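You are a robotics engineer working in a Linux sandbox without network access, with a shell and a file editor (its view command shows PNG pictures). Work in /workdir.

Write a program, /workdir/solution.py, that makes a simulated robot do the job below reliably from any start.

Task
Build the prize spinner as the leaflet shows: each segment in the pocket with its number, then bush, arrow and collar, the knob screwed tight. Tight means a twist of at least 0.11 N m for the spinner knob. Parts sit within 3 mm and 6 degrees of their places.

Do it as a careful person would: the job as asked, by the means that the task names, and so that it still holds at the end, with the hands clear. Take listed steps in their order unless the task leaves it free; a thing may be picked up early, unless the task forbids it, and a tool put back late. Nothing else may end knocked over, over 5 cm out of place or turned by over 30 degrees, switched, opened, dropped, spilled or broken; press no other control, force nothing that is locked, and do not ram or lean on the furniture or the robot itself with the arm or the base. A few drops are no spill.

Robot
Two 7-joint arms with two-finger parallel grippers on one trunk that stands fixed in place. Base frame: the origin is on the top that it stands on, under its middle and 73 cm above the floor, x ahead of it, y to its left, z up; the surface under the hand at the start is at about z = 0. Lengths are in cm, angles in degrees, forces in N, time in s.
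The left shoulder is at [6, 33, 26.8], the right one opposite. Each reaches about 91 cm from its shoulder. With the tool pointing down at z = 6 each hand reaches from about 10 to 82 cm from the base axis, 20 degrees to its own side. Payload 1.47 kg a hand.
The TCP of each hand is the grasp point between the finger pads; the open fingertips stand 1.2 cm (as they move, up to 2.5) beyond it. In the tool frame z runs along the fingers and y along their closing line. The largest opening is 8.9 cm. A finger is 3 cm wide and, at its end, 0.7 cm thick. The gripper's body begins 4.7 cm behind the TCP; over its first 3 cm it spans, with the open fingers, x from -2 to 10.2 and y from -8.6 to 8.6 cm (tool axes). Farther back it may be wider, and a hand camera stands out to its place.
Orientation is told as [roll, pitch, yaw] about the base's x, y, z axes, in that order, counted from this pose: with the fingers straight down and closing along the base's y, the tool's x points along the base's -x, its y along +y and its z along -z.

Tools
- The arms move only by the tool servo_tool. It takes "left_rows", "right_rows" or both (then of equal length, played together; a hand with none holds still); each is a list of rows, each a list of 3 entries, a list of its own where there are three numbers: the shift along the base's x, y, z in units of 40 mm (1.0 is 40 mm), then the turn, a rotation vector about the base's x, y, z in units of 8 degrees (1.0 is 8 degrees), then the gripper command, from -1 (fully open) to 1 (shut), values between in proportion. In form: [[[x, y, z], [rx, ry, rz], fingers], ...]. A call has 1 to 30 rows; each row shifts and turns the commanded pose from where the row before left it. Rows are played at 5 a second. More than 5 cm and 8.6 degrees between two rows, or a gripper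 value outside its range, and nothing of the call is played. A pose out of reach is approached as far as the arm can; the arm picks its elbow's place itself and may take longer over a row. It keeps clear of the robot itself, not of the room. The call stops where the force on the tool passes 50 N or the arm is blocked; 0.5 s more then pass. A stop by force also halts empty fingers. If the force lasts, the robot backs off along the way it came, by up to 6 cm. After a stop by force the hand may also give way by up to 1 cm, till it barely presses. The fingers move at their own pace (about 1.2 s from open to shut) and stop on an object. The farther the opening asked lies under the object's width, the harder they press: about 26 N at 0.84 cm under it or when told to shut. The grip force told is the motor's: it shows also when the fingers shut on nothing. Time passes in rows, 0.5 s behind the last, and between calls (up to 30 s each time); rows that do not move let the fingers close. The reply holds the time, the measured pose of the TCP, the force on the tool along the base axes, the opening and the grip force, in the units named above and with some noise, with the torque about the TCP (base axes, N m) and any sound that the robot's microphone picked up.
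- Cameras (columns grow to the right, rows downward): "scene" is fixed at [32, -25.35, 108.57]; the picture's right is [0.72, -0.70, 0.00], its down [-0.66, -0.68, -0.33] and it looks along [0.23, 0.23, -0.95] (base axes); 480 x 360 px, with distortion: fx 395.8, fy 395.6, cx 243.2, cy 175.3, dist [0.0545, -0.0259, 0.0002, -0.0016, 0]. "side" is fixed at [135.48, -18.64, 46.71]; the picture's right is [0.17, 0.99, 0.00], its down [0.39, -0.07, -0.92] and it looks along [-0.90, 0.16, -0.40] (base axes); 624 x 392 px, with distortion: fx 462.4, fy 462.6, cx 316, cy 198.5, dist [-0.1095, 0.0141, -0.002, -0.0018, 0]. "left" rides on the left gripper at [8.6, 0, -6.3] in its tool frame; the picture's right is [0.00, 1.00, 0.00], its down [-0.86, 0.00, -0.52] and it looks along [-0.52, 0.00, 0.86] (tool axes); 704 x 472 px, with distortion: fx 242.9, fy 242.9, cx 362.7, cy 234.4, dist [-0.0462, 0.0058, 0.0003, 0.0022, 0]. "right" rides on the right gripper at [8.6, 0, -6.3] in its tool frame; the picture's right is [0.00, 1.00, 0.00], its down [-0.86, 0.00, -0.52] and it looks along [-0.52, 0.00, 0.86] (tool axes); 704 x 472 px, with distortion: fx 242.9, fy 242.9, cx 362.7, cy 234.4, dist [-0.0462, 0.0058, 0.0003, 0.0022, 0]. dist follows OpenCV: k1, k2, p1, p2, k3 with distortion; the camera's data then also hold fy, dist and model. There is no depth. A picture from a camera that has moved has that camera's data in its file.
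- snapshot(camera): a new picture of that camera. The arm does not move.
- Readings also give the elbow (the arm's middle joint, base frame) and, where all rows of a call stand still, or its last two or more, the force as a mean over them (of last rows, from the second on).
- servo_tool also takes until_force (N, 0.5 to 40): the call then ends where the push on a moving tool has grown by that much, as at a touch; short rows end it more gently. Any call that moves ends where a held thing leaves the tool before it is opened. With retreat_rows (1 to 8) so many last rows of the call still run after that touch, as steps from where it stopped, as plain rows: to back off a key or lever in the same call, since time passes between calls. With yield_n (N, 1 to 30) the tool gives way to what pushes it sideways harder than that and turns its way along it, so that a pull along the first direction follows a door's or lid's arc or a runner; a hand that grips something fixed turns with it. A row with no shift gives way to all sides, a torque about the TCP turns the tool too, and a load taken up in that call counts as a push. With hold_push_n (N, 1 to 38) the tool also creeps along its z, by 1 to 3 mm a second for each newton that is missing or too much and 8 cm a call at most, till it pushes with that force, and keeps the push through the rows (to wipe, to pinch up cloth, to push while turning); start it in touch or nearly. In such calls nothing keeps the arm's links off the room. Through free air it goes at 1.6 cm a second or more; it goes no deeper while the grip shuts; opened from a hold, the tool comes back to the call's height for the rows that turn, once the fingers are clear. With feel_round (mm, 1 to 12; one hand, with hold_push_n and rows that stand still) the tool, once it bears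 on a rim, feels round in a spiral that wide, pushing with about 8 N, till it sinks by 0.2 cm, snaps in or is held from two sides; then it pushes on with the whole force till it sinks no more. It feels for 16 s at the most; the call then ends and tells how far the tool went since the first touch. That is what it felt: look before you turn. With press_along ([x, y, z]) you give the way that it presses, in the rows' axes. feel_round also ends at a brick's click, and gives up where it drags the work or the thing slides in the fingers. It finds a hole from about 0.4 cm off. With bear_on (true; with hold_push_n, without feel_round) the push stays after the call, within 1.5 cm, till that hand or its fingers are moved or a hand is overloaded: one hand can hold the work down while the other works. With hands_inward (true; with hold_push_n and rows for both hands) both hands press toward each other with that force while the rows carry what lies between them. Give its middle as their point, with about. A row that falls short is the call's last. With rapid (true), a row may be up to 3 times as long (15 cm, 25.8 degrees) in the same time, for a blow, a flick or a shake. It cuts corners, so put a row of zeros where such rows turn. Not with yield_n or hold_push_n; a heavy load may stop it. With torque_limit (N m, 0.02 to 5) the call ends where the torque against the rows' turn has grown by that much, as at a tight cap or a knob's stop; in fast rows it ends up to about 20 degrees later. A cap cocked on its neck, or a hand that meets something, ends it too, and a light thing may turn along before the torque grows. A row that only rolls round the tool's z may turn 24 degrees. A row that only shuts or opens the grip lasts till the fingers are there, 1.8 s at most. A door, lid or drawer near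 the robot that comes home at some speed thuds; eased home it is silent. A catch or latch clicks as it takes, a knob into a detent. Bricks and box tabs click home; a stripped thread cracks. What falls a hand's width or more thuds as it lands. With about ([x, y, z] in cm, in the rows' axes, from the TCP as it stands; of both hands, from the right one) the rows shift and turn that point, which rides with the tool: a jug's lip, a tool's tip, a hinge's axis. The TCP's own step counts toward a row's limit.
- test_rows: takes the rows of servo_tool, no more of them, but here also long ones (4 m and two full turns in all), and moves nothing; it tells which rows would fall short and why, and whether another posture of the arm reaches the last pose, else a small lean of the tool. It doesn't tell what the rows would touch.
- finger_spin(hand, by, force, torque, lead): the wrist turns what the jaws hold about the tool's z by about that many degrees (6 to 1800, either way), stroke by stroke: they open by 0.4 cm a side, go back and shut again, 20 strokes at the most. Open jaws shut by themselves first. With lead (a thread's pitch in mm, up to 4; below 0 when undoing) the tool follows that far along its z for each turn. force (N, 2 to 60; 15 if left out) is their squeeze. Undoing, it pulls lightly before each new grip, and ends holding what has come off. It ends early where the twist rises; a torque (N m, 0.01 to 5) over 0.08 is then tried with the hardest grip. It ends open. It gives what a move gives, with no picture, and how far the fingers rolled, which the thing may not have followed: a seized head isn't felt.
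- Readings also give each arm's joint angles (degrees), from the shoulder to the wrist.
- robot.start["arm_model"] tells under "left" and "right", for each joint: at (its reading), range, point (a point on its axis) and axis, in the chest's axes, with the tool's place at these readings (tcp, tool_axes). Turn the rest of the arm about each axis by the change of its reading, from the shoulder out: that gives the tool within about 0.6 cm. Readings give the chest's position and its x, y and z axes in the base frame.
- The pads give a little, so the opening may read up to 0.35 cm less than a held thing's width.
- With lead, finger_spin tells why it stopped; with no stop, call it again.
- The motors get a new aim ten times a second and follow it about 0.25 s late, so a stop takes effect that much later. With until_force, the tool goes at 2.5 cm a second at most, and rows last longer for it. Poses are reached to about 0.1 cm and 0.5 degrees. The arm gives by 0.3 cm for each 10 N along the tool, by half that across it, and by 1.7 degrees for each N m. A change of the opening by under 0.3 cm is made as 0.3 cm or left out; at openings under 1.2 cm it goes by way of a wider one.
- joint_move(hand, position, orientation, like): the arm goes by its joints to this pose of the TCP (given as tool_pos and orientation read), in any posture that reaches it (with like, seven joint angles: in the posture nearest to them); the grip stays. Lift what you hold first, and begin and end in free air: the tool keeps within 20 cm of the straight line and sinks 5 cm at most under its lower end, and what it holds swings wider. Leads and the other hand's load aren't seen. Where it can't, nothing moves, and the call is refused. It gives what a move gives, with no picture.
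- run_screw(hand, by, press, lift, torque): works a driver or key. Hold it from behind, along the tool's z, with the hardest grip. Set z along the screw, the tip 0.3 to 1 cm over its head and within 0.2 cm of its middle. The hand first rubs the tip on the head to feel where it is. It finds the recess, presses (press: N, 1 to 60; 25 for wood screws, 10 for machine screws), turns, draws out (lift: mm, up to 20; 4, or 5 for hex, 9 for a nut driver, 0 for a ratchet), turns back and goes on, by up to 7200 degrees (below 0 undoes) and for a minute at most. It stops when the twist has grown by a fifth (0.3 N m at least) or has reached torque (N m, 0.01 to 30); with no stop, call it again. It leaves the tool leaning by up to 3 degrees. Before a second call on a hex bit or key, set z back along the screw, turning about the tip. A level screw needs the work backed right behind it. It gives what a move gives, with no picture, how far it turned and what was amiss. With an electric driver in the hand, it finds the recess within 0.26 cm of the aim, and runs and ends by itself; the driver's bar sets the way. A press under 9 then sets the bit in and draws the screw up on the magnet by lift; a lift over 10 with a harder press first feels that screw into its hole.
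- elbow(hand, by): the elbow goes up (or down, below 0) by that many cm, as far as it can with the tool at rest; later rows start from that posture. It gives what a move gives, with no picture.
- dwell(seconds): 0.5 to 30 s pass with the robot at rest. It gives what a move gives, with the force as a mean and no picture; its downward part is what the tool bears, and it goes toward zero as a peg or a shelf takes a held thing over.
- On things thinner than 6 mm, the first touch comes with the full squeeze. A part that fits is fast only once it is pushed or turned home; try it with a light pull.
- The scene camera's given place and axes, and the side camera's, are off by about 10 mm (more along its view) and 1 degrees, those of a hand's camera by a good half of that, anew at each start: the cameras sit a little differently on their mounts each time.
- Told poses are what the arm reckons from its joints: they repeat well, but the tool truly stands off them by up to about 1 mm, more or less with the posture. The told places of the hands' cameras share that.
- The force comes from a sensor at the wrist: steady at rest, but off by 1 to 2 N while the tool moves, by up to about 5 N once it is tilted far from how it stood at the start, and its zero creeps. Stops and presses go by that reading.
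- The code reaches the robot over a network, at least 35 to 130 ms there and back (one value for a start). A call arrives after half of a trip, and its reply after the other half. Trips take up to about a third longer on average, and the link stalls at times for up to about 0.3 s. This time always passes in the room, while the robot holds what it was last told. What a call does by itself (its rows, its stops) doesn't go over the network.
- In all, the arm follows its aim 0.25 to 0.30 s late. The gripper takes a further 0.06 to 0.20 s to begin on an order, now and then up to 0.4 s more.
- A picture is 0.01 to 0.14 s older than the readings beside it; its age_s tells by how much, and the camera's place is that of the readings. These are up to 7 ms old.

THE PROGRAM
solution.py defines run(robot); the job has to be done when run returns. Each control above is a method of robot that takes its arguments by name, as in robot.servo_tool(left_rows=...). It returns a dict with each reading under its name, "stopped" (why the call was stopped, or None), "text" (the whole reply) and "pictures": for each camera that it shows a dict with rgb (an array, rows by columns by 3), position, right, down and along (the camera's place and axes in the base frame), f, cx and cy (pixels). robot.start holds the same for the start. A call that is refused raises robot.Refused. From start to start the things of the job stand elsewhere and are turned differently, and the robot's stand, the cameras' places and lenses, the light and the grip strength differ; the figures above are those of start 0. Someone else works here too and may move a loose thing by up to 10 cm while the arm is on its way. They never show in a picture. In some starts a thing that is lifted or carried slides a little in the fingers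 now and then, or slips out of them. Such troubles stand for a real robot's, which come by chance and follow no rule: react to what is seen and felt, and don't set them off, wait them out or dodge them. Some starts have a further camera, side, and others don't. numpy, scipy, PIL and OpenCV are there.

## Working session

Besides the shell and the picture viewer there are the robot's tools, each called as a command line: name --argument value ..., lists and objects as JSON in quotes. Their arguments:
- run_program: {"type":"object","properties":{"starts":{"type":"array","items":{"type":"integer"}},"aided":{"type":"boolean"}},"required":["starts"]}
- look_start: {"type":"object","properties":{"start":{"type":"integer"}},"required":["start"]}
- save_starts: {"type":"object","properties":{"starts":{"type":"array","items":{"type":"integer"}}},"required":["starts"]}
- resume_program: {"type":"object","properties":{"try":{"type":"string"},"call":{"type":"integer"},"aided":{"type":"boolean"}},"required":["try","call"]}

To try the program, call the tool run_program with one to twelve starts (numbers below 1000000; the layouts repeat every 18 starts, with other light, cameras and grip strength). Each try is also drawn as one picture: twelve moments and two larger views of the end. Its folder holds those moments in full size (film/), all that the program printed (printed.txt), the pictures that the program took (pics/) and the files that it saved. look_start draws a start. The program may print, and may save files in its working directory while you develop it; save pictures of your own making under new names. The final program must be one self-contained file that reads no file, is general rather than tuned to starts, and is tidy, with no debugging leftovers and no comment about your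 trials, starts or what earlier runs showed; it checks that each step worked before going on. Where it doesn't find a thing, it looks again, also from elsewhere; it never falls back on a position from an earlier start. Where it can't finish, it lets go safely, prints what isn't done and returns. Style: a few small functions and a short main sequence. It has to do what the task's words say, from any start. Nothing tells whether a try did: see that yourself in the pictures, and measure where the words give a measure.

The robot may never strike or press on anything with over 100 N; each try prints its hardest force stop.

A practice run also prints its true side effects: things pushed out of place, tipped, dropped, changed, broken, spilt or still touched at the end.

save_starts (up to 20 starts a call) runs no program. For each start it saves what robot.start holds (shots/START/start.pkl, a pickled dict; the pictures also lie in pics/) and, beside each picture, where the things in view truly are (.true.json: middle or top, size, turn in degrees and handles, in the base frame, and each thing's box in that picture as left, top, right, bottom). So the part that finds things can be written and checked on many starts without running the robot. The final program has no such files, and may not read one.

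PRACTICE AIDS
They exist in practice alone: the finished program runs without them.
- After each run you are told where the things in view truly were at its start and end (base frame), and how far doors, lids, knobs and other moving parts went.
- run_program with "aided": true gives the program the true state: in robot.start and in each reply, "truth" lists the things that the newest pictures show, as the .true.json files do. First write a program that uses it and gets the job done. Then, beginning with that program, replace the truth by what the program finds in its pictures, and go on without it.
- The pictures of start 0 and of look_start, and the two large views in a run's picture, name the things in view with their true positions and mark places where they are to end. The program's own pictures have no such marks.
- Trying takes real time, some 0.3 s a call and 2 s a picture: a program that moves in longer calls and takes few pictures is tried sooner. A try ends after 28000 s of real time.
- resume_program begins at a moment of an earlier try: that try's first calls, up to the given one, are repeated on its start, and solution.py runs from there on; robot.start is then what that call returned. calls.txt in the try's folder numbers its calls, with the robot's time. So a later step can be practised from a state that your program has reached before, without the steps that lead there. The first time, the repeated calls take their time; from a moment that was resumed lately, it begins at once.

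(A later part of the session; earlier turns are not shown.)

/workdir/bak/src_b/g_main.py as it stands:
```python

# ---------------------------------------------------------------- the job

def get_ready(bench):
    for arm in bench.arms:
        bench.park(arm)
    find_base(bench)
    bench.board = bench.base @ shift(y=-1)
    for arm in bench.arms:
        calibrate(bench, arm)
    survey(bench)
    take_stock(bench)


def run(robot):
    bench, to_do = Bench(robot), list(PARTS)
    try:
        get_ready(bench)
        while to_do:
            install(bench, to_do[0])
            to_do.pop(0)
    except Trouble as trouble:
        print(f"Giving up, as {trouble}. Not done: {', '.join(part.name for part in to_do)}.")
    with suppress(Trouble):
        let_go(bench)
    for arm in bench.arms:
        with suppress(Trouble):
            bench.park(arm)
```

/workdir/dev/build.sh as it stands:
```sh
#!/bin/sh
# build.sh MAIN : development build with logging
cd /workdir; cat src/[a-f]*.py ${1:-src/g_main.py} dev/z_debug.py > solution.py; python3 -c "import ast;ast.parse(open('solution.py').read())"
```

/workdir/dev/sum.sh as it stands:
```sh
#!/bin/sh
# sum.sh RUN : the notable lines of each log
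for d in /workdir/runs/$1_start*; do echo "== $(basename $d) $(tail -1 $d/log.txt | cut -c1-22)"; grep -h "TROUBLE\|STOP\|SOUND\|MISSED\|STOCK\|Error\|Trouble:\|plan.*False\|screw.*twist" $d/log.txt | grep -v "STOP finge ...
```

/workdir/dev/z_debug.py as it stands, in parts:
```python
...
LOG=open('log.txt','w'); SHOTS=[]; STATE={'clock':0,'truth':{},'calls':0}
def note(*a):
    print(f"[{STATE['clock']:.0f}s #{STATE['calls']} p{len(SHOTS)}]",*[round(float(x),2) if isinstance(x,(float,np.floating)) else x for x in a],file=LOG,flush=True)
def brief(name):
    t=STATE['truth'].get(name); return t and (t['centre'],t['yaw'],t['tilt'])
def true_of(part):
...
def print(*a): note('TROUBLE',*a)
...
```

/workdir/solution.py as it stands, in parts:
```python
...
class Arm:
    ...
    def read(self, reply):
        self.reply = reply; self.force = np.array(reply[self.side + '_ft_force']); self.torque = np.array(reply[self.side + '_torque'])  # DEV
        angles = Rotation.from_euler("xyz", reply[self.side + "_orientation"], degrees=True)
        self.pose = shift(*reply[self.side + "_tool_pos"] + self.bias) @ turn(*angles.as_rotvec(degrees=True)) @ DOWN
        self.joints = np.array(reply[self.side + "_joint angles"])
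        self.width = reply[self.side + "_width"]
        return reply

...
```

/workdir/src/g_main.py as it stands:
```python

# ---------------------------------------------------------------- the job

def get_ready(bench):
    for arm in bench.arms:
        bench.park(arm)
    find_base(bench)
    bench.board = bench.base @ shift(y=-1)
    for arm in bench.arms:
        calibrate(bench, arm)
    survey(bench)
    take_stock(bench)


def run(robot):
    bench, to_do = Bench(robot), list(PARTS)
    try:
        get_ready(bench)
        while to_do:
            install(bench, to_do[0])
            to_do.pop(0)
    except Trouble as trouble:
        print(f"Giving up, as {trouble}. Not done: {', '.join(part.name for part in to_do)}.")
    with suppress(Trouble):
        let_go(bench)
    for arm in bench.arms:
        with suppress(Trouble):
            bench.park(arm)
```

run_program --starts '[36,51,37,40,48,49]' --aided true

```text
start 36: the program crashed; ended at 81 s after 52 calls; force stops 0; side effects: none; picture: runs/013_start36/film.png
truly, at the start (base frame, cm): red spinner segment middle [66.5, 13.5, 2.0], turned 6.0 degrees; yellow spinner segment middle [29.5, 2.0, 2.0], turned -8.0 degrees; blue spinner segment middle [77.0, 13.5, 2.0], turned 4.0 degrees; orange spinner segment middle [19.0, 2.0, 2.0], turned 7.0 degrees; green spinner segment middle [66.5, 2.0, 2.0], turned -5.0 degrees; pink spinner segment middle [29.5, 13.5, 2.0], turned 8.0 degrees; teal spinner segment middle [17.3, 13.4, 2.0], turned -158.0 degrees; purple spinner segment middle [79.8, 1.7, 2.0], turned 88.0 degrees; spinner bush middle [12.4, -7.1, 1.0], turned -85.0 degrees; spinner arrow middle [75.2, -14.1, 1.4], turned -32.0 degrees; spinner collar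 middle [25.0, -12.6, 1.4], turned -112.0 degrees; spinner knob middle [19.3, -8.7, 1.8], turned 101.0 degrees; favour jar lid middle [40.0, 31.5, 8.1], turned 180.0 degrees; favour jar middle [40.0, 31.5, 4.3], turned -180.0 degrees; prize spinner base middle [48.0, 3.8, 4.7], turned 0.0 degrees; spinner kit board middle [48.0, 3.3, 0.5], turned 0.0 degrees
truly, at the end (base frame, cm): red spinner segment middle [66.5, 13.5, 2.0], turned 6.0 degrees; yellow spinner segment middle [29.5, 2.0, 2.0], turned -8.0 degrees; blue spinner segment middle [77.0, 13.5, 2.0], turned 4.0 degrees; orange spinner segment middle [19.0, 2.0, 2.0], turned 7.0 degrees; green spinner segment middle [66.5, 2.0, 2.0], turned -5.0 degrees; pink spinner segment middle [29.5, 13.5, 2.0], turned 8.0 degrees; teal spinner segment middle [17.3, 13.4, 2.0], turned -158.0 degrees; purple spinner segment middle [79.8, 1.7, 2.0], turned 88.0 degrees; spinner bush middle [12.4, -7.1, 1.0], turned -85.0 degrees; spinner arrow middle [75.2, -14.1, 1.4], turned -32.0 degrees; spinner collar middle [25.0, -12.6, 1.4], turned -112.0 degrees; spinner knob middle [19.3, -8.7, 1.8], turned 101.0 degrees; prize spinner base middle [48.0, 3.8, 4.7], turned 0.0 degrees; spinner kit board middle [48.0, 3.3, 0.5], turned 0.0 degrees; favour jar lid middle [40.0, 31.5, 8.1], turned 180.0 degrees; kraft party bag middle [24.0, 31.5, 5.9]
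linalg.norm(p.centre(bench.places[p])-t['centre'])>1.8): note('STOCK wrong',p.name,t['centre'],bench.places.get(p,np.eye(4))[:3,3])
                                                                                                   ~~~~^^^^^^^^^^^^^^^^^^^^^^^^^^^^^^^^^^^^^^^^^^^^^^^^^^^^^^^^^^^^^^^^^^^^^^
  File "solution.py", line 1204, in note
    print(f"[{STATE['clock']:.0f}s #{STATE['calls']} p{len(SHOTS)}]",*[round(float(x),2) if isinstance(x,(float,np.floating)) else x for x in a],file=LOG,flush=True)
    ~~~~~^^^^^^^^^^^^^^^^^^^^^^^^^^^^^^^^^^^^^^^^^^^^^^^^^^^^^^^^^^^^^^^^^^^^^^^^^^^^^^^^^^^^^^^^^^^^^^^^^^^^^^^^^^^^^^^^^^^^^^^^^^^^^^^^^^^^^^^^^^^^^^^^^^^^^^^^^^^^
TypeError: print() got an unexpected keyword argument 'file'

During handling of the above exception, another exception occurred:

Traceback (most recent call last):
  File "solution.py", line 1243, in run
    except Exception: note(traceback.format_exc())
                      ~~~~^^^^^^^^^^^^^^^^^^^^^^^^
  File "solution.py", line 1204, in note
    print(f"[{STATE['clock']:.0f}s #{STATE['calls']} p{len(SHOTS)}]",*[round(float(x),2) if isinstance(x,(float,np.floating)) else x for x in a],file=LOG,flush=True)
    ~~~~~^^^^^^^^^^^^^^^^^^^^^^^^^^^^^^^^^^^^^^^^^^^^^^^^^^^^^^^^^^^^^^^^^^^^^^^^^^^^^^^^^^^^^^^^^^^^^^^^^^^^^^^^^^^^^^^^^^^^^^^^^^^^^^^^^^^^^^^^^^^^^^^^^^^^^^^^^^^^
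TypeError: print() got an unexpected keyword argument 'file'

During handling of the above exception, another exception occurred:

Traceback (most recent call last):
  File "solution.py", line 1244, in run
    finally: note('end',[(k.split()[0 if 'segment' in k else -1],*brief(k)) for k in STATE['truth'] if 'spinner' in k]); pickle.dump(SHOTS,open('shots.pkl','wb'))
             ~~~~^^^^^^^^^^^^^^^^^^^^^^^^^^^^^^^^^^^^^^^^^^^^^^^^^^^^^^^^^^^^^^^^^^^^^^^^^^^^^^^^^^^^^^^^^^^^^^^^^^^^^^
  File "solution.py", line 1204, in note
    print(f"[{STATE['clock']:.0f}s #{STATE['calls']} p{len(SHOTS)}]",*[round(float(x),2) if isinstance(x,(float,np.floating)) else x for x in a],file=LOG,flush=True)
    ~~~~~^^^^^^^^^^^^^^^^^^^^^^^^^^^^^^^^^^^^^^^^^^^^^^^^^^^^^^^^^^^^^^^^^^^^^^^^^^^^^^^^^^^^^^^^^^^^^^^^^^^^^^^^^^^^^^^^^^^^^^^^^^^^^^^^^^^^^^^^^^^^^^^^^^^^^^^^^^^^
TypeError: print() got an unexpected keyword argument 'file'

start 51: the program crashed; ended at 79 s after 52 calls; force stops 0; side effects: none; picture: runs/013_start51/film.png
truly, at the start (base frame, cm): red spinner segment middle [66.5, 13.5, 2.0], turned 6.0 degrees; yellow spinner segment middle [18.5, 5.8, 2.0], turned 167.0 degrees; blue spinner segment middle [77.0, 13.5, 2.0], turned 4.0 degrees; orange spinner segment middle [13.7, -6.4, 2.0], turned -86.0 degrees; green spinner segment middle [66.5, 2.0, 2.0], turned -5.0 degrees; pink spinner segment middle [29.5, 13.5, 2.0], turned 8.0 degrees; teal spinner segment middle [14.4, 18.1, 2.0], turned -82.0 degrees; purple spinner segment middle [79.7, 2.1, 2.0], turned 81.0 degrees; spinner bush middle [26.1, 5.2, 2.0], turned 89.0 degrees; spinner arrow middle [70.7, -7.2, 1.6], turned 0.0 degrees; spinner collar middle [25.8, -14.0, 0.9],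 turned -174.0 degrees; spinner knob middle [21.2, -10.3, 1.8], turned -2.0 degrees; favour jar lid middle [40.0, 31.5, 8.1], turned 180.0 degrees; favour jar middle [40.0, 31.5, 4.3], turned -180.0 degrees; kraft party bag middle [24.0, 31.5, 5.9]; prize spinner base middle [48.0, 3.8, 4.7], turned 0.0 degrees
truly, at the end (base frame, cm): red spinner segment middle [66.5, 13.5, 2.0], turned 6.0 degrees; yellow spinner segment middle [18.5, 5.8, 2.0], turned 167.0 degrees; blue spinner segment middle [77.0, 13.5, 2.0], turned 4.0 degrees; orange spinner segment middle [13.7, -6.4, 2.0], turned -86.0 degrees; green spinner segment middle [66.5, 2.0, 2.0], turned -5.0 degrees; pink spinner segment middle [29.5, 13.5, 2.0], turned 8.0 degrees; teal spinner segment middle [14.4, 18.1, 2.0], turned -82.0 degrees; purple spinner segment middle [79.7, 2.1, 2.0], turned 81.0 degrees; spinner bush middle [26.1, 5.2, 2.0], turned 89.0 degrees; spinner arrow middle [70.7, -7.2, 1.6], turned 0.0 degrees; spinner collar middle [25.8, -14.0, 0.9], turned -174.0 degrees; spinner knob middle [21.2, -10.3, 1.8], turned -2.0 degrees; prize spinner base middle [48.0, 3.8, 4.7], turned 0.0 degrees; spinner kit board middle [48.0, 3.3, 0.5], turned 0.0 degrees; favour jar lid middle [40.0, 31.5, 8.1], turned 180.0 degrees; kraft party bag middle [24.0, 31.5, 5.9]
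linalg.norm(p.centre(bench.places[p])-t['centre'])>1.8): note('STOCK wrong',p.name,t['centre'],bench.places.get(p,np.eye(4))[:3,3])
                                                                                                   ~~~~^^^^^^^^^^^^^^^^^^^^^^^^^^^^^^^^^^^^^^^^^^^^^^^^^^^^^^^^^^^^^^^^^^^^^^
  File "solution.py", line 1204, in note
    print(f"[{STATE['clock']:.0f}s #{STATE['calls']} p{len(SHOTS)}]",*[round(float(x),2) if isinstance(x,(float,np.floating)) else x for x in a],file=LOG,flush=True)
    ~~~~~^^^^^^^^^^^^^^^^^^^^^^^^^^^^^^^^^^^^^^^^^^^^^^^^^^^^^^^^^^^^^^^^^^^^^^^^^^^^^^^^^^^^^^^^^^^^^^^^^^^^^^^^^^^^^^^^^^^^^^^^^^^^^^^^^^^^^^^^^^^^^^^^^^^^^^^^^^^^
TypeError: print() got an unexpected keyword argument 'file'

During handling of the above exception, another exception occurred:

Traceback (most recent call last):
  File "solution.py", line 1243, in run
    except Exception: note(traceback.format_exc())
                      ~~~~^^^^^^^^^^^^^^^^^^^^^^^^
  File "solution.py", line 1204, in note
    print(f"[{STATE['clock']:.0f}s #{STATE['calls']} p{len(SHOTS)}]",*[round(float(x),2) if isinstance(x,(float,np.floating)) else x for x in a],file=LOG,flush=True)
    ~~~~~^^^^^^^^^^^^^^^^^^^^^^^^^^^^^^^^^^^^^^^^^^^^^^^^^^^^^^^^^^^^^^^^^^^^^^^^^^^^^^^^^^^^^^^^^^^^^^^^^^^^^^^^^^^^^^^^^^^^^^^^^^^^^^^^^^^^^^^^^^^^^^^^^^^^^^^^^^^^
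TypeError: print() got an unexpected keyword argument 'file'

During handling of the above exception, another exception occurred:

Traceback (most recent call last):
  File "solution.py", line 1244, in run
    finally: note('end',[(k.split()[0 if 'segment' in k else -1],*brief(k)) for k in STATE['truth'] if 'spinner' in k]); pickle.dump(SHOTS,open('shots.pkl','wb'))
             ~~~~^^^^^^^^^^^^^^^^^^^^^^^^^^^^^^^^^^^^^^^^^^^^^^^^^^^^^^^^^^^^^^^^^^^^^^^^^^^^^^^^^^^^^^^^^^^^^^^^^^^^^^
  File "solution.py", line 1204, in note
    print(f"[{STATE['clock']:.0f}s #{STATE['calls']} p{len(SHOTS)}]",*[round(float(x),2) if isinstance(x,(float,np.floating)) else x for x in a],file=LOG,flush=True)
    ~~~~~^^^^^^^^^^^^^^^^^^^^^^^^^^^^^^^^^^^^^^^^^^^^^^^^^^^^^^^^^^^^^^^^^^^^^^^^^^^^^^^^^^^^^^^^^^^^^^^^^^^^^^^^^^^^^^^^^^^^^^^^^^^^^^^^^^^^^^^^^^^^^^^^^^^^^^^^^^^^
TypeError: print() got an unexpected keyword argument 'file'

start 37: the program crashed; ended at 86 s after 56 calls; force stops 0; side effects: none; picture: runs/013_start37/film.png
truly, at the start (base frame, cm): red spinner segment middle [66.5, 13.6, 2.0], turned 6.0 degrees; yellow spinner segment middle [29.5, 2.0, 2.0], turned -8.0 degrees; blue spinner segment middle [77.0, 13.6, 2.0], turned 4.0 degrees; orange spinner segment middle [19.0, 2.0, 2.0], turned 7.0 degrees; green spinner segment middle [66.5, 2.1, 2.0], turned -5.0 degrees; pink spinner segment middle [29.5, 13.5, 2.0], turned 8.0 degrees; teal spinner segment middle [15.9, 19.4, 2.0], turned -69.0 degrees; purple spinner segment middle [81.7, 1.5, 2.0], turned 77.0 degrees; spinner bush middle [23.7, -15.3, 1.0], turned -172.0 degrees; spinner arrow middle [70.7, -7.2, 1.6], turned 0.0 degrees; spinner collar middle [17.4, 10.2, 1.4], turned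 92.0 degrees; spinner knob middle [13.4, -8.4, 1.6], turned 25.0 degrees; favour jar lid middle [40.0, 31.5, 8.1], turned -180.0 degrees; prize spinner base middle [48.0, 3.8, 4.7], turned 0.0 degrees; spinner kit board middle [48.0, 3.3, 0.5], turned 0.0 degrees; favour jar middle [40.0, 31.5, 4.3], turned -180.0 degrees
truly, at the end (base frame, cm): red spinner segment middle [66.5, 13.6, 2.0], turned 6.0 degrees; yellow spinner segment middle [29.5, 2.0, 2.0], turned -8.0 degrees; blue spinner segment middle [77.0, 13.6, 2.0], turned 4.0 degrees; orange spinner segment middle [19.0, 2.0, 2.0], turned 7.0 degrees; green spinner segment middle [66.5, 2.1, 2.0], turned -5.0 degrees; pink spinner segment middle [29.5, 13.5, 2.0], turned 8.0 degrees; teal spinner segment middle [15.9, 19.4, 2.0], turned -69.0 degrees; purple spinner segment middle [81.7, 1.5, 2.0], turned 77.0 degrees; spinner bush middle [23.7, -15.3, 1.0], turned -172.0 degrees; spinner arrow middle [70.7, -7.2, 1.6], turned 0.0 degrees; spinner collar middle [17.4, 10.2, 1.4], turned 92.0 degrees; spinner knob middle [13.4, -8.4, 1.6], turned 25.0 degrees; leaflet middle [66.0, 31.1, 13.3], turned 0.0 degrees; prize spinner base middle [48.0, 3.8, 4.7], turned 0.0 degrees; spinner kit board middle [48.0, 3.3, 0.5], turned 0.0 degrees; favour jar lid middle [40.0, 31.5, 8.1], turned -180.0 degrees
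        ~~~~~~~^^^^^^^^^^^^^^^^^^^^
  File "solution.py", line 848, in inspect
    pose = recognise(bench, part, views, guess)
  File "solution.py", line 836, in recognise
    note('recognise', part.name, support, pose[:3, 3], lean(pose))
    ~~~~^^^^^^^^^^^^^^^^^^^^^^^^^^^^^^^^^^^^^^^^^^^^^^^^^^^^^^^^^^
  File "solution.py", line 1204, in note
    print(f"[{STATE['clock']:.0f}s #{STATE['calls']} p{len(SHOTS)}]",*[round(float(x),2) if isinstance(x,(float,np.floating)) else x for x in a],file=LOG,flush=True)
    ~~~~~^^^^^^^^^^^^^^^^^^^^^^^^^^^^^^^^^^^^^^^^^^^^^^^^^^^^^^^^^^^^^^^^^^^^^^^^^^^^^^^^^^^^^^^^^^^^^^^^^^^^^^^^^^^^^^^^^^^^^^^^^^^^^^^^^^^^^^^^^^^^^^^^^^^^^^^^^^^^
TypeError: print() got an unexpected keyword argument 'file'

During handling of the above exception, another exception occurred:

Traceback (most recent call last):
  File "solution.py", line 1243, in run
    except Exception: note(traceback.format_exc())
                      ~~~~^^^^^^^^^^^^^^^^^^^^^^^^
  File "solution.py", line 1204, in note
    print(f"[{STATE['clock']:.0f}s #{STATE['calls']} p{len(SHOTS)}]",*[round(float(x),2) if isinstance(x,(float,np.floating)) else x for x in a],file=LOG,flush=True)
    ~~~~~^^^^^^^^^^^^^^^^^^^^^^^^^^^^^^^^^^^^^^^^^^^^^^^^^^^^^^^^^^^^^^^^^^^^^^^^^^^^^^^^^^^^^^^^^^^^^^^^^^^^^^^^^^^^^^^^^^^^^^^^^^^^^^^^^^^^^^^^^^^^^^^^^^^^^^^^^^^^
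TypeError: print() got an unexpected keyword argument 'file'

During handling of the above exception, another exception occurred:

Traceback (most recent call last):
  File "solution.py", line 1244, in run
    finally: note('end',[(k.split()[0 if 'segment' in k else -1],*brief(k)) for k in STATE['truth'] if 'spinner' in k]); pickle.dump(SHOTS,open('shots.pkl','wb'))
             ~~~~^^^^^^^^^^^^^^^^^^^^^^^^^^^^^^^^^^^^^^^^^^^^^^^^^^^^^^^^^^^^^^^^^^^^^^^^^^^^^^^^^^^^^^^^^^^^^^^^^^^^^^
  File "solution.py", line 1204, in note
    print(f"[{STATE['clock']:.0f}s #{STATE['calls']} p{len(SHOTS)}]",*[round(float(x),2) if isinstance(x,(float,np.floating)) else x for x in a],file=LOG,flush=True)
    ~~~~~^^^^^^^^^^^^^^^^^^^^^^^^^^^^^^^^^^^^^^^^^^^^^^^^^^^^^^^^^^^^^^^^^^^^^^^^^^^^^^^^^^^^^^^^^^^^^^^^^^^^^^^^^^^^^^^^^^^^^^^^^^^^^^^^^^^^^^^^^^^^^^^^^^^^^^^^^^^^
TypeError: print() got an unexpected keyword argument 'file'

start 40: the program crashed; ended at 80 s after 52 calls; force stops 0; side effects: none; picture: runs/013_start40/film.png
truly, at the start (base frame, cm): red spinner segment middle [66.5, 13.6, 2.0], turned 6.0 degrees; yellow spinner segment middle [29.5, 2.0, 2.0], turned -8.0 degrees; blue spinner segment middle [77.1, 15.4, 2.0], turned 83.0 degrees; orange spinner segment middle [14.4, 3.1, 2.0], turned -149.0 degrees; green spinner segment middle [66.5, 2.1, 2.0], turned -5.0 degrees; pink spinner segment middle [29.5, 13.5, 2.0], turned 8.0 degrees; teal spinner segment middle [17.1, 16.2, 2.0], turned -57.0 degrees; purple spinner segment middle [78.4, 2.2, 2.0], turned 117.0 degrees; spinner bush middle [22.0, -10.8, 2.0], turned 117.0 degrees; spinner arrow middle [79.0, -12.0, 1.6], turned -26.0 degrees; spinner collar middle [17.2, -12.5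, 1.4], turned 164.0 degrees; spinner knob middle [13.2, -6.7, 1.5], turned -142.0 degrees; favour jar lid middle [40.0, 31.5, 8.1], turned -180.0 degrees; prize spinner base middle [48.0, 3.8, 4.7], turned 0.0 degrees; spinner kit board middle [48.0, 3.3, 0.5], turned 0.0 degrees; kraft party bag middle [24.0, 31.5, 5.9]
truly, at the end (base frame, cm): red spinner segment middle [66.5, 13.6, 2.0], turned 6.0 degrees; yellow spinner segment middle [29.5, 2.0, 2.0], turned -8.0 degrees; blue spinner segment middle [77.1, 15.4, 2.0], turned 83.0 degrees; orange spinner segment middle [14.4, 3.1, 2.0], turned -149.0 degrees; green spinner segment middle [66.5, 2.1, 2.0], turned -5.0 degrees; pink spinner segment middle [29.5, 13.5, 2.0], turned 8.0 degrees; teal spinner segment middle [17.1, 16.2, 2.0], turned -57.0 degrees; purple spinner segment middle [78.4, 2.2, 2.0], turned 117.0 degrees; spinner bush middle [22.0, -10.8, 2.0], turned 117.0 degrees; spinner arrow middle [79.0, -12.0, 1.6], turned -26.0 degrees; spinner collar middle [17.2, -12.5, 1.4], turned 164.0 degrees; spinner knob middle [13.2, -6.7, 1.5], turned -142.0 degrees; prize spinner base middle [48.0, 3.8, 4.7], turned 0.0 degrees; spinner kit board middle [48.0, 3.3, 0.5], turned 0.0 degrees; favour jar lid middle [40.0, 31.5, 8.1], turned -180.0 degrees; kraft party bag middle [24.0, 31.5, 5.9]
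linalg.norm(p.centre(bench.places[p])-t['centre'])>1.8): note('STOCK wrong',p.name,t['centre'],bench.places.get(p,np.eye(4))[:3,3])
                                                                                                   ~~~~^^^^^^^^^^^^^^^^^^^^^^^^^^^^^^^^^^^^^^^^^^^^^^^^^^^^^^^^^^^^^^^^^^^^^^
  File "solution.py", line 1204, in note
    print(f"[{STATE['clock']:.0f}s #{STATE['calls']} p{len(SHOTS)}]",*[round(float(x),2) if isinstance(x,(float,np.floating)) else x for x in a],file=LOG,flush=True)
    ~~~~~^^^^^^^^^^^^^^^^^^^^^^^^^^^^^^^^^^^^^^^^^^^^^^^^^^^^^^^^^^^^^^^^^^^^^^^^^^^^^^^^^^^^^^^^^^^^^^^^^^^^^^^^^^^^^^^^^^^^^^^^^^^^^^^^^^^^^^^^^^^^^^^^^^^^^^^^^^^^
TypeError: print() got an unexpected keyword argument 'file'

During handling of the above exception, another exception occurred:

Traceback (most recent call last):
  File "solution.py", line 1243, in run
    except Exception: note(traceback.format_exc())
                      ~~~~^^^^^^^^^^^^^^^^^^^^^^^^
  File "solution.py", line 1204, in note
    print(f"[{STATE['clock']:.0f}s #{STATE['calls']} p{len(SHOTS)}]",*[round(float(x),2) if isinstance(x,(float,np.floating)) else x for x in a],file=LOG,flush=True)
    ~~~~~^^^^^^^^^^^^^^^^^^^^^^^^^^^^^^^^^^^^^^^^^^^^^^^^^^^^^^^^^^^^^^^^^^^^^^^^^^^^^^^^^^^^^^^^^^^^^^^^^^^^^^^^^^^^^^^^^^^^^^^^^^^^^^^^^^^^^^^^^^^^^^^^^^^^^^^^^^^^
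TypeError: print() got an unexpected keyword argument 'file'

During handling of the above exception, another exception occurred:

Traceback (most recent call last):
  File "solution.py", line 1244, in run
    finally: note('end',[(k.split()[0 if 'segment' in k else -1],*brief(k)) for k in STATE['truth'] if 'spinner' in k]); pickle.dump(SHOTS,open('shots.pkl','wb'))
             ~~~~^^^^^^^^^^^^^^^^^^^^^^^^^^^^^^^^^^^^^^^^^^^^^^^^^^^^^^^^^^^^^^^^^^^^^^^^^^^^^^^^^^^^^^^^^^^^^^^^^^^^^^
  File "solution.py", line 1204, in note
    print(f"[{STATE['clock']:.0f}s #{STATE['calls']} p{len(SHOTS)}]",*[round(float(x),2) if isinstance(x,(float,np.floating)) else x for x in a],file=LOG,flush=True)
    ~~~~~^^^^^^^^^^^^^^^^^^^^^^^^^^^^^^^^^^^^^^^^^^^^^^^^^^^^^^^^^^^^^^^^^^^^^^^^^^^^^^^^^^^^^^^^^^^^^^^^^^^^^^^^^^^^^^^^^^^^^^^^^^^^^^^^^^^^^^^^^^^^^^^^^^^^^^^^^^^^
TypeError: print() got an unexpected keyword argument 'file'

start 48: the program crashed; ended at 83 s after 53 calls; force stops 0; side effects: none; picture: runs/013_start48/film.png
truly, at the start (base frame, cm): red spinner segment middle [66.5, 13.6, 2.0], turned 6.0 degrees; yellow spinner segment middle [29.5, 2.0, 2.0], turned -8.0 degrees; blue spinner segment middle [77.0, 13.6, 2.0], turned 4.0 degrees; orange spinner segment middle [19.0, 2.0, 2.0], turned 7.0 degrees; green spinner segment middle [66.5, 2.1, 2.0], turned -5.0 degrees; pink spinner segment middle [29.5, 13.5, 2.0], turned 8.0 degrees; teal spinner segment middle [13.5, 16.2, 1.9], turned 18.0 degrees; purple spinner segment middle [77.0, 2.1, 2.0], turned 3.0 degrees; spinner bush middle [32.0, -7.7, 2.0], turned 0.0 degrees; spinner arrow middle [75.7, -13.2, 1.4], turned 1.0 degrees; spinner collar middle [25.7, -6.0, 1.4], turned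 91.0 degrees; spinner knob middle [24.6, -12.3, 1.8], turned -27.0 degrees; favour jar lid middle [40.0, 31.5, 8.1], turned -180.0 degrees; favour jar middle [40.0, 31.5, 4.3], turned -180.0 degrees; prize spinner base middle [48.0, 3.8, 4.7], turned 0.0 degrees; kraft party bag middle [24.0, 31.5, 5.9]
truly, at the end (base frame, cm): red spinner segment middle [66.5, 13.6, 2.0], turned 6.0 degrees; yellow spinner segment middle [29.5, 2.0, 2.0], turned -8.0 degrees; blue spinner segment middle [77.0, 13.6, 2.0], turned 4.0 degrees; orange spinner segment middle [19.0, 2.0, 2.0], turned 7.0 degrees; green spinner segment middle [66.5, 2.1, 2.0], turned -5.0 degrees; pink spinner segment middle [29.5, 13.5, 2.0], turned 8.0 degrees; teal spinner segment middle [13.5, 16.2, 1.9], turned 18.0 degrees; purple spinner segment middle [77.0, 2.1, 2.0], turned 3.0 degrees; spinner bush middle [32.0, -7.7, 2.0], turned 0.0 degrees; spinner arrow middle [75.7, -13.2, 1.4], turned 1.0 degrees; spinner collar middle [25.7, -6.0, 1.4], turned 91.0 degrees; spinner knob middle [24.6, -12.3, 1.8], turned -27.0 degrees; prize spinner base middle [48.0, 3.8, 4.7], turned 0.0 degrees; spinner kit board middle [48.0, 3.3, 0.5], turned 0.0 degrees; favour jar lid middle [40.0, 31.5, 8.1], turned -180.0 degrees; kraft party bag middle [24.0, 31.5, 5.9]
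linalg.norm(p.centre(bench.places[p])-t['centre'])>1.8): note('STOCK wrong',p.name,t['centre'],bench.places.get(p,np.eye(4))[:3,3])
                                                                                                   ~~~~^^^^^^^^^^^^^^^^^^^^^^^^^^^^^^^^^^^^^^^^^^^^^^^^^^^^^^^^^^^^^^^^^^^^^^
  File "solution.py", line 1204, in note
    print(f"[{STATE['clock']:.0f}s #{STATE['calls']} p{len(SHOTS)}]",*[round(float(x),2) if isinstance(x,(float,np.floating)) else x for x in a],file=LOG,flush=True)
    ~~~~~^^^^^^^^^^^^^^^^^^^^^^^^^^^^^^^^^^^^^^^^^^^^^^^^^^^^^^^^^^^^^^^^^^^^^^^^^^^^^^^^^^^^^^^^^^^^^^^^^^^^^^^^^^^^^^^^^^^^^^^^^^^^^^^^^^^^^^^^^^^^^^^^^^^^^^^^^^^^
TypeError: print() got an unexpected keyword argument 'file'

During handling of the above exception, another exception occurred:

Traceback (most recent call last):
  File "solution.py", line 1243, in run
    except Exception: note(traceback.format_exc())
                      ~~~~^^^^^^^^^^^^^^^^^^^^^^^^
  File "solution.py", line 1204, in note
    print(f"[{STATE['clock']:.0f}s #{STATE['calls']} p{len(SHOTS)}]",*[round(float(x),2) if isinstance(x,(float,np.floating)) else x for x in a],file=LOG,flush=True)
    ~~~~~^^^^^^^^^^^^^^^^^^^^^^^^^^^^^^^^^^^^^^^^^^^^^^^^^^^^^^^^^^^^^^^^^^^^^^^^^^^^^^^^^^^^^^^^^^^^^^^^^^^^^^^^^^^^^^^^^^^^^^^^^^^^^^^^^^^^^^^^^^^^^^^^^^^^^^^^^^^^
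TypeError: print() got an unexpected keyword argument 'file'

During handling of the above exception, another exception occurred:

Traceback (most recent call last):
  File "solution.py", line 1244, in run
    finally: note('end',[(k.split()[0 if 'segment' in k else -1],*brief(k)) for k in STATE['truth'] if 'spinner' in k]); pickle.dump(SHOTS,open('shots.pkl','wb'))
             ~~~~^^^^^^^^^^^^^^^^^^^^^^^^^^^^^^^^^^^^^^^^^^^^^^^^^^^^^^^^^^^^^^^^^^^^^^^^^^^^^^^^^^^^^^^^^^^^^^^^^^^^^^
  File "solution.py", line 1204, in note
    print(f"[{STATE['clock']:.0f}s #{STATE['calls']} p{len(SHOTS)}]",*[round(float(x),2) if isinstance(x,(float,np.floating)) else x for x in a],file=LOG,flush=True)
    ~~~~~^^^^^^^^^^^^^^^^^^^^^^^^^^^^^^^^^^^^^^^^^^^^^^^^^^^^^^^^^^^^^^^^^^^^^^^^^^^^^^^^^^^^^^^^^^^^^^^^^^^^^^^^^^^^^^^^^^^^^^^^^^^^^^^^^^^^^^^^^^^^^^^^^^^^^^^^^^^^
TypeError: print() got an unexpected keyword argument 'file'

start 49: the program crashed; ended at 84 s after 55 calls; force stops 0; side effects: none; picture: runs/013_start49/film.png
truly, at the start (base frame, cm): red spinner segment middle [66.5, 13.6, 2.0], turned 6.0 degrees; yellow spinner segment middle [29.5, 2.0, 2.0], turned -8.0 degrees; blue spinner segment middle [82.2, 11.9, 2.0], turned 91.0 degrees; orange spinner segment middle [14.9, 4.1, 2.0], turned 3.0 degrees; green spinner segment middle [66.5, 2.1, 2.0], turned -5.0 degrees; pink spinner segment middle [29.5, 13.5, 2.0], turned 8.0 degrees; teal spinner segment middle [14.6, 20.6, 1.8], turned -130.0 degrees; purple spinner segment middle [77.0, 2.1, 2.0], turned 3.0 degrees; spinner bush middle [27.2, -15.2, 1.0], turned -8.0 degrees; spinner arrow middle [70.7, -7.2, 1.6], turned 0.0 degrees; spinner collar middle [15.2, -11.5, 1.4], turned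 -128.0 degrees; spinner knob middle [21.4, -8.0, 1.8], turned -80.0 degrees; favour jar lid middle [40.0, 31.5, 8.1], turned -180.0 degrees; kraft party bag middle [24.0, 31.5, 5.9]; favour jar middle [40.0, 31.5, 4.3], turned -180.0 degrees; prize spinner base middle [48.0, 3.8, 4.7], turned 0.0 degrees
truly, at the end (base frame, cm): red spinner segment middle [66.5, 13.6, 2.0], turned 6.0 degrees; yellow spinner segment middle [29.5, 2.0, 2.0], turned -8.0 degrees; blue spinner segment middle [82.2, 11.9, 2.0], turned 91.0 degrees; orange spinner segment middle [14.9, 4.1, 2.0], turned 3.0 degrees; green spinner segment middle [66.5, 2.1, 2.0], turned -5.0 degrees; pink spinner segment middle [29.5, 13.5, 2.0], turned 8.0 degrees; teal spinner segment middle [14.6, 20.6, 1.8], turned -130.0 degrees; purple spinner segment middle [77.0, 2.1, 2.0], turned 3.0 degrees; spinner bush middle [27.2, -15.2, 1.0], turned -8.0 degrees; spinner arrow middle [70.7, -7.2, 1.6], turned 0.0 degrees; spinner collar middle [15.2, -11.5, 1.4], turned -128.0 degrees; spinner knob middle [21.4, -8.0, 1.8], turned -80.0 degrees; leaflet middle [66.7, 31.4, 13.3], turned 0.0 degrees; prize spinner base middle [48.0, 3.8, 4.7], turned 0.0 degrees; spinner kit board middle [48.0, 3.3, 0.5], turned 0.0 degrees; favour jar lid middle [40.0, 31.5, 8.1], turned -180.0 degrees
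        ~~~~~~~^^^^^^^^^^^^^^^^^^^^
  File "solution.py", line 848, in inspect
    pose = recognise(bench, part, views, guess)
  File "solution.py", line 836, in recognise
    note('recognise', part.name, support, pose[:3, 3], lean(pose))
    ~~~~^^^^^^^^^^^^^^^^^^^^^^^^^^^^^^^^^^^^^^^^^^^^^^^^^^^^^^^^^^
  File "solution.py", line 1204, in note
    print(f"[{STATE['clock']:.0f}s #{STATE['calls']} p{len(SHOTS)}]",*[round(float(x),2) if isinstance(x,(float,np.floating)) else x for x in a],file=LOG,flush=True)
    ~~~~~^^^^^^^^^^^^^^^^^^^^^^^^^^^^^^^^^^^^^^^^^^^^^^^^^^^^^^^^^^^^^^^^^^^^^^^^^^^^^^^^^^^^^^^^^^^^^^^^^^^^^^^^^^^^^^^^^^^^^^^^^^^^^^^^^^^^^^^^^^^^^^^^^^^^^^^^^^^^
TypeError: print() got an unexpected keyword argument 'file'

During handling of the above exception, another exception occurred:

Traceback (most recent call last):
  File "solution.py", line 1243, in run
    except Exception: note(traceback.format_exc())
                      ~~~~^^^^^^^^^^^^^^^^^^^^^^^^
  File "solution.py", line 1204, in note
    print(f"[{STATE['clock']:.0f}s #{STATE['calls']} p{len(SHOTS)}]",*[round(float(x),2) if isinstance(x,(float,np.floating)) else x for x in a],file=LOG,flush=True)
    ~~~~~^^^^^^^^^^^^^^^^^^^^^^^^^^^^^^^^^^^^^^^^^^^^^^^^^^^^^^^^^^^^^^^^^^^^^^^^^^^^^^^^^^^^^^^^^^^^^^^^^^^^^^^^^^^^^^^^^^^^^^^^^^^^^^^^^^^^^^^^^^^^^^^^^^^^^^^^^^^^
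TypeError: print() got an unexpected keyword argument 'file'

During handling of the above exception, another exception occurred:

Traceback (most recent call last):
  File "solution.py", line 1244, in run
    finally: note('end',[(k.split()[0 if 'segment' in k else -1],*brief(k)) for k in STATE['truth'] if 'spinner' in k]); pickle.dump(SHOTS,open('shots.pkl','wb'))
             ~~~~^^^^^^^^^^^^^^^^^^^^^^^^^^^^^^^^^^^^^^^^^^^^^^^^^^^^^^^^^^^^^^^^^^^^^^^^^^^^^^^^^^^^^^^^^^^^^^^^^^^^^^
  File "solution.py", line 1204, in note
    print(f"[{STATE['clock']:.0f}s #{STATE['calls']} p{len(SHOTS)}]",*[round(float(x),2) if isinstance(x,(float,np.floating)) else x for x in a],file=LOG,flush=True)
    ~~~~~^^^^^^^^^^^^^^^^^^^^^^^^^^^^^^^^^^^^^^^^^^^^^^^^^^^^^^^^^^^^^^^^^^^^^^^^^^^^^^^^^^^^^^^^^^^^^^^^^^^^^^^^^^^^^^^^^^^^^^^^^^^^^^^^^^^^^^^^^^^^^^^^^^^^^^^^^^^^
TypeError: print() got an unexpected keyword argument 'file'
```

```bash
cd /workdir && python3 - <<'E'
p='dev/z_debug.py'; s=open(p).read()
a=s.index("def note("); b=s.index("def brief(")
s=s[:a]+'''def note(*a):
    LOG.write(' '.join([f"[{STATE['clock']:.0f}s #{STATE['calls']} p{len(SHOTS)}]"]+[str(round(float(x),2) if isinstance(x,(float,np.floating)) else x) for x in a])+'\\n'); LOG.flush()
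'''+s[b:]
open(p,'w').write(s)
E
cat >> dev/build.sh <<'E'
mkdir -p /tmp/smoke && cd /tmp/smoke && python3 - <<'P'
import runpy,pickle,builtins,symtable
g=runpy.run_path('/workdir/solution.py')
def walk(t):
    for s in t.get_symbols():
        if s.is_global() and s.is_referenced() and s.get_name() not in g and not hasattr(builtins,s.get_name()): print('UNDEFINED',s.get_name(),t.get_name())
    for c in t.get_children(): walk(c)
walk(symtable.symtable(open('/workdir/solution.py').read(),'s','exec'))
if 'note' in g: g['note']('x',1.234); g['print']('y')
P
E
dev/build.sh; cat /tmp/smoke/log.txt
```

```text
UNDEFINED x top
UNDEFINED z top
UNDEFINED tilt top
[0s #0 p0] x 1.23
[0s #0 p0] TROUBLE y
```

run_program --starts '[36,51]' --aided true

```text
start 36: the program ran to its end; ended at 918 s after 582 calls; force stops 0; side effects: none; picture: runs/014_start36/film.png
truly, at the start (base frame, cm): red spinner segment middle [66.5, 13.5, 2.0], turned 6.0 degrees; yellow spinner segment middle [29.5, 2.0, 2.0], turned -8.0 degrees; blue spinner segment middle [77.0, 13.5, 2.0], turned 4.0 degrees; orange spinner segment middle [19.0, 2.0, 2.0], turned 7.0 degrees; green spinner segment middle [66.5, 2.0, 2.0], turned -5.0 degrees; pink spinner segment middle [29.5, 13.5, 2.0], turned 8.0 degrees; teal spinner segment middle [17.3, 13.4, 2.0], turned -158.0 degrees; purple spinner segment middle [79.8, 1.7, 2.0], turned 88.0 degrees; spinner bush middle [12.4, -7.1, 1.0], turned -85.0 degrees; spinner arrow middle [75.2, -14.1, 1.4], turned -32.0 degrees; spinner collar middle [25.0, -12.6, 1.4], turned -112.0 degrees; spinner knob middle [19.3, -8.7, 1.8], turned 101.0 degrees; favour jar lid middle [40.0, 31.5, 8.1], turned 180.0 degrees; favour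 jar middle [40.0, 31.5, 4.3], turned -180.0 degrees; prize spinner base middle [48.0, 3.8, 4.7], turned 0.0 degrees; spinner kit board middle [48.0, 3.3, 0.5], turned 0.0 degrees
truly, at the end (base frame, cm): red spinner segment middle [48.0, 11.1, 3.4], turned 0.0 degrees; yellow spinner segment middle [52.9, 9.1, 3.4], turned -45.0 degrees; blue spinner segment middle [54.8, 4.4, 3.4], turned -90.0 degrees; orange spinner segment middle [52.8, -0.4, 3.4], turned -135.0 degrees; green spinner segment middle [48.0, -2.4, 3.4], turned 180.0 degrees; pink spinner segment middle [43.1, -0.5, 3.4], turned 135.0 degrees; teal spinner segment middle [41.2, 4.3, 3.4], turned 90.0 degrees; purple spinner segment middle [43.3, 9.1, 3.4], turned 45.0 degrees; spinner bush middle [48.0, 4.3, 4.0], turned -91.0 degrees; spinner arrow middle [49.2, 4.3, 5.8], turned 0.0 degrees; spinner collar middle [48.0, 4.3, 7.0], turned 157.0 degrees; spinner knob middle [48.0, 4.3, 8.5], turned 99.0 degrees; favour jar lid middle [40.0, 31.5, 8.1], turned 180.0 degrees; kraft party bag middle [24.0, 31.5, 5.9]; favour jar middle [40.0, 31.5, 4.3], turned -180.0 degrees

start 51: the program ran to its end; ended at 928 s after 634 calls; force stops 0; side effects: none; picture: runs/014_start51/film.png
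truly, at the start (base frame, cm): red spinner segment middle [66.5, 13.5, 2.0], turned 6.0 degrees; yellow spinner segment middle [18.5, 5.8, 2.0], turned 167.0 degrees; blue spinner segment middle [77.0, 13.5, 2.0], turned 4.0 degrees; orange spinner segment middle [13.7, -6.4, 2.0], turned -86.0 degrees; green spinner segment middle [66.5, 2.0, 2.0], turned -5.0 degrees; pink spinner segment middle [29.5, 13.5, 2.0], turned 8.0 degrees; teal spinner segment middle [14.4, 18.1, 2.0], turned -82.0 degrees; purple spinner segment middle [79.7, 2.1, 2.0], turned 81.0 degrees; spinner bush middle [26.1, 5.2, 2.0], turned 89.0 degrees; spinner arrow middle [70.7, -7.2, 1.6], turned 0.0 degrees; spinner collar middle [25.8, -14.0, 0.9], turned -174.0 degrees; spinner knob middle [21.2, -10.3, 1.8], turned -2.0 degrees; favour jar lid middle [40.0, 31.5, 8.1], turned 180.0 degrees; favour jar middle [40.0, 31.5, 4.3], turned -180.0 degrees; kraft party bag middle [24.0, 31.5, 5.9]; prize spinner base middle [48.0, 3.8, 4.7], turned 0.0 degrees
truly, at the end (base frame, cm): red spinner segment middle [48.0, 11.1, 3.4], turned -1.0 degrees; yellow spinner segment middle [52.8, 9.1, 3.4], turned -45.0 degrees; blue spinner segment middle [54.8, 4.3, 3.4], turned -90.0 degrees; orange spinner segment middle [52.7, -0.5, 3.4], turned -135.0 degrees; green spinner segment middle [48.0, -2.4, 3.4], turned 180.0 degrees; pink spinner segment middle [43.2, -0.4, 3.4], turned 135.0 degrees; teal spinner segment middle [67.1, 10.3, 2.0], turned 30.0 degrees; purple spinner segment middle [79.7, 2.1, 2.0], turned 81.0 degrees; spinner bush middle [26.1, 5.2, 2.0], turned 89.0 degrees; spinner arrow middle [70.7, -7.2, 1.6], turned 0.0 degrees; spinner collar middle [25.8, -14.0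, 0.9], turned -174.0 degrees; spinner knob middle [21.2, -10.3, 1.8], turned -2.0 degrees; favour jar lid middle [40.0, 31.5, 8.1], turned 180.0 degrees; kraft party bag middle [24.0, 31.5, 5.9]; favour jar middle [40.0, 31.5, 4.3], turned -180.0 degrees
```

```bash
cd /workdir && dev/sum.sh 014 170 20; grep -n "teal" -A22 runs/014_start51/log.txt | grep -v "base 0" | cut -c1-190 | sed -n 3,60p
```

```text
== 014_start36 [918s #582 p168] end [
[79s #52 p15] STOCK wrong teal segment [17.3, 13.4, 2.0] [19.28 11.98  1.18]
[413s #310 p90] plan bush right False tilt 110 [-1.4   1.92  0.87] [25.12 -1.92  1.99] 90.0
[443s #333 p95] plan bush right False tilt 80 [-1.76  1.28  1.48] [37.15 -7.9   1.44] 30.0
[567s #428 p125] plan collar right False tilt 10 [-0.39  0.28  2.93] [29.13 -7.57  0.88] 0.0
[592s #449 p130] plan collar right False tilt 0 [ 0.53 -0.73  2.81] [29.16 -7.56  0.88] 0.0
[620s #471 p135] plan collar right False tilt 0 [-0.49 -0.35  2.81] [29.22 -7.54  0.88] 0.0
[644s #491 p140] TROUBLE no hand can get at the collar; trying again
[903s #571 p165] screw fingers rolled: 670.0; strokes: 6; stopped: the twist at the wrist rose to the torque asked for [48.02  4.23 10.3 ] [   1.8   19.3   34.3  118.3  -
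== 014_start51 [928s #634 p148] end [
[80s #52 p15] STOCK wrong teal segment [14.4, 18.1, 2.0] [0. 0. 0.]
[377s #284 p82] MISSED [41.38  4.36  7.09] -18.07 [14.65 18.02 11.54] [  69.7   21.2   -0.3  111.    34.9   59.1 -121.7] refused: it found no way there; nothing moved
[377s #284 p82] TROUBLE the right hand did not get to its place; trying again
[423s #313 p88] TROUBLE the base is not where it was; trying again
[472s #344 p94] TROUBLE the base is not where it was; trying again
[521s #375 p100] TROUBLE the base is not where it was; trying again
[570s #406 p106] TROUBLE the base is not where it was; trying again
[618s #437 p112] TROUBLE the base is not where it was; trying again
[668s #468 p118] TROUBLE the base is not where it was; trying again
[717s #499 p124] TROUBLE the base is not where it was; trying again
[766s #530 p130] TROUBLE the base is not where it was; trying again
[815s #562 p136] TROUBLE the base is not where it was; trying again
[865s #594 p142] TROUBLE the base is not where it was; trying again
[913s #625 p148] TROUBLE the base is not where it was; trying again
[913s #625 p148] TROUBLE Giving up, as the teal segment is not in its place. Not done: teal segment, purple segment, bush, arrow, collar, knob.
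3-[96s #61 p17] plan red segment left True tilt 0 [-0.   -0.    3.33] [48.13 10.83  2.3 ] 0.01
4-[101s #65 p18] pre 0.97 [-0.04 -0.03  0.01]
5-[107s #69 p19] picked 1.41 0.99 [ 0.04 -0.01  3.37] [-0.    0.    3.33] [-0.37  0.3  -0.59] TRUE ([-0.3, -0.1, 2.3], 0)
6-[111s #73 p20] align 0.97 0.97 hold change [ 0.01 -0.01  0.02] [ 0.04 -0.22 -0.07] TRUE ([-0.3, -0.1, 2.2], 1)
8-[111s #73 p20]    miss [-0.12  0.02] [0.02 0.16 0.14]
9-[112s #75 p21] align 0.97 0.97 hold change [-0.01  0.    0.01] [ 0.12 -0.08  0.11] TRUE ([-0.2, -0.0, 2.2], 1)
11-[112s #75 p21]    miss [-0.04 -0.04] [-0.08  0.21  0.26]
12-[115s #76 p21] lower 0.02 [0.3 0.7 1.2] [-0.08 -0.03  0.02] False
13-[117s #77 p21] lower -0.03 [-0.4  0.6  0.9] [-0.05 -0.01  0.  ] True
14-[126s #86 p24] recognise red segment 0.79 [48.12 10.82  2.34] 0.71
16-[126s #86 p24] seated [-0.    0.    0.05] [ 0.71 -0.19 -0.51]
17-[134s #91 p26] recognise yellow segment 0.95 [18.72  5.98  0.88] 0.16
18-[134s #91 p26] plan yellow segment left True tilt 0 [0.   0.   3.33] [52.75  8.91  2.3 ] 0.0
19-[140s #95 p27] pre 0.95 [-0.02 -0.07  0.01]
20-[144s #99 p28] picked 1.36 0.95 [-0.13  0.02  3.3 ] [-0.    0.    3.33] [0.51 0.62 0.36] TRUE ([0.0, 0.2, 2.2], 0)
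21-[151s #103 p29] align 0.93 0.93 hold change [ 0.01  0.01 -0.  ] [ 0.61 -2.32 -1.77] TRUE ([0.1, -0.0, 2.2], 4)
23-[151s #103 p29]    miss [ 0.1  -0.01] [ 1.8  -1.57 -1.53]
--
107:[366s #274 p80] recognise teal segment 0.89 [14.29 18.08  0.85] 2.02
108:[366s #274 p80] plan teal segment right True tilt 30 [ 0.27 -0.09  3.69] [41.57  4.27  2.3 ] 0.0
109-[371s #278 p81] pre 0.96 [0.11 0.05 0.  ]
110-[376s #282 p82] picked 1.36 0.97 [-1.65  0.02  3.31] [-1.6  -0.    3.34] [ 0.05  0.24 -0.08] TRUE ([-1.1, 0.1, 2.3], 0)
111-[377s #284 p82] MISSED [41.38  4.36  7.09] -18.07 [14.65 18.02 11.54] [  69.7   21.2   -0.3  111.    34.9   59.1 -121.7] refused: it found no way there; nothing moved
112-[377s #284 p82] TROUBLE the right hand did not get to its place; trying again
113-[382s #287 p82] lower 0.03 [-0.2 -0.2  1.8] [-0.01 -0.06 -0.04] False
114-[383s #288 p82] lower -0.07 [ 0.  -0.5  1.3] [ 0.04 -0.02 -0.02] True
115:[406s #301 p85] recognise teal segment 0.95 [29.06 -3.7   0.91] 0.45
116:[406s #301 p85] plan teal segment left True tilt 0 [-0.   -0.    3.33] [41.85  6.6   2.3 ] 0.0
117-[412s #305 p86] pre 0.94 [-0.02 -0.    0.  ]
118-[416s #309 p87] picked 1.41 0.97 [-0.03 -0.01  3.29] [-0.    0.    3.33] [-0.24  0.17 -0.54] TRUE ([-0.1, -0.1, 2.2], 0)
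119-[423s #313 p88] align 0.88 0.88 hold change [ 0.01 -0.01  0.03] [-0.   -0.18 -0.19] TRUE ([-0.3, -0.2, 2.2], 0)
121-[423s #313 p88] TROUBLE the base is not where it was; trying again
122-[431s #317 p88] lower -0.03 [-0.3 -0.1  0.3] [-0.02 -0.08  0.02] False
123-[432s #318 p88] lower -0.04 [-0.4  0.1  0.6] [-0.04 -0.06  0.03] True
124:[458s #333 p91] recognise teal segment 0.85 [67.15  9.97  0.81] 0.88
125:[458s #333 p91] plan teal segment left True tilt 0 [-0.   -0.    3.33] [41.83  6.58  2.3 ] 0.0
126-[462s #336 p92] pre 0.95 [-0.01  0.03  0.01]
127-[466s #340 p93] picked 1.41 0.98 [ 0.02 -0.    3.21] [-0.    0.    3.33] [-0.02  0.33 -0.05] TRUE ([-0.3, -0.1, 2.0], 0)
128-[472s #344 p94] align 0.86 0.86 hold change [-0.03  0.03  0.03] [-0.11  0.02  3.33] TRUE ([-0.3, -0.2, 2.1], 0)
130-[472s #344 p94] TROUBLE the base is not where it was; trying again
131-[480s #348 p94] lower 0.0 [-0.8  0.1 -0.1] [-0.04 -0.12  0.03] False
132-[481s #349 p94] lower -0.09 [-1.   0.3  1.8] [-0.06 -0.07  0.03] False
133:[507s #364 p97] recognise teal segment 0.88 [67.34 10.09  0.82] 0.81
134:[507s #364 p97] plan teal segment left True tilt 0 [-0.   -0.    3.33] [41.83  6.56  2.3 ] 0.0
135-[511s #367 p98] pre 0.94 [-0.01 -0.01  0.02]
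136-[515s #371 p99] picked 1.41 0.99 [-0.13 -0.    3.42] [-0.    0.    3.33] [-0.09 -0.11  0.21] TRUE ([-0.4, -0.1, 2.3], 0)
137-[521s #375 p100] align 0.85 0.85 hold change [-0.    0.01  0.04] [-0.06 -0.2  -0.38] TRUE ([-0.4, -0.2, 2.2], 0)
139-[521s #375 p100] TROUBLE the base is not where it was; trying again
140-[528s #379 p100] lower -0.02 [-1.   0.  -0.6] [-0.02 -0.16  0.02] False
141-[530s #380 p100] lower -0.08 [-1.  -0.1  1.4] [ 0.04 -0.1   0.05] False
142:[556s #395 p103] recognise teal segment 0.91 [67.27 10.07  0.86] 0.59
143:[556s #395 p103] plan teal segment left True tilt 0 [-0.   -0.    3.33] [41.83  6.49  2.3 ] 0.0
144-[560s #398 p104] pre 0.96 [ 0.   -0.02 -0.  ]
145-[564s #402 p105] picked 1.41 0.99 [-0.07 -0.01  3.32] [-0.    0.    3.33] [-0.18  0.22  0.16] TRUE ([-0.3, -0.1, 2.2], 0)
146-[570s #406 p106] align 0.84 0.84 hold change [-0.03  0.02  0.05] [ 0.07 -0.09  2.21] TRUE ([-0.4, -0.2, 2.1], 0)
148-[570s #406 p106] TROUBLE the base is not where it was; trying again
149-[577s #410 p106] lower -0.03 [-0.6  0.  -0.6] [ 0.   -0.1   0.02] False
150-[578s #411 p106] lower -0.12 [-0.7  0.1  1.2] [-0.04 -0.06  0.03] False
```

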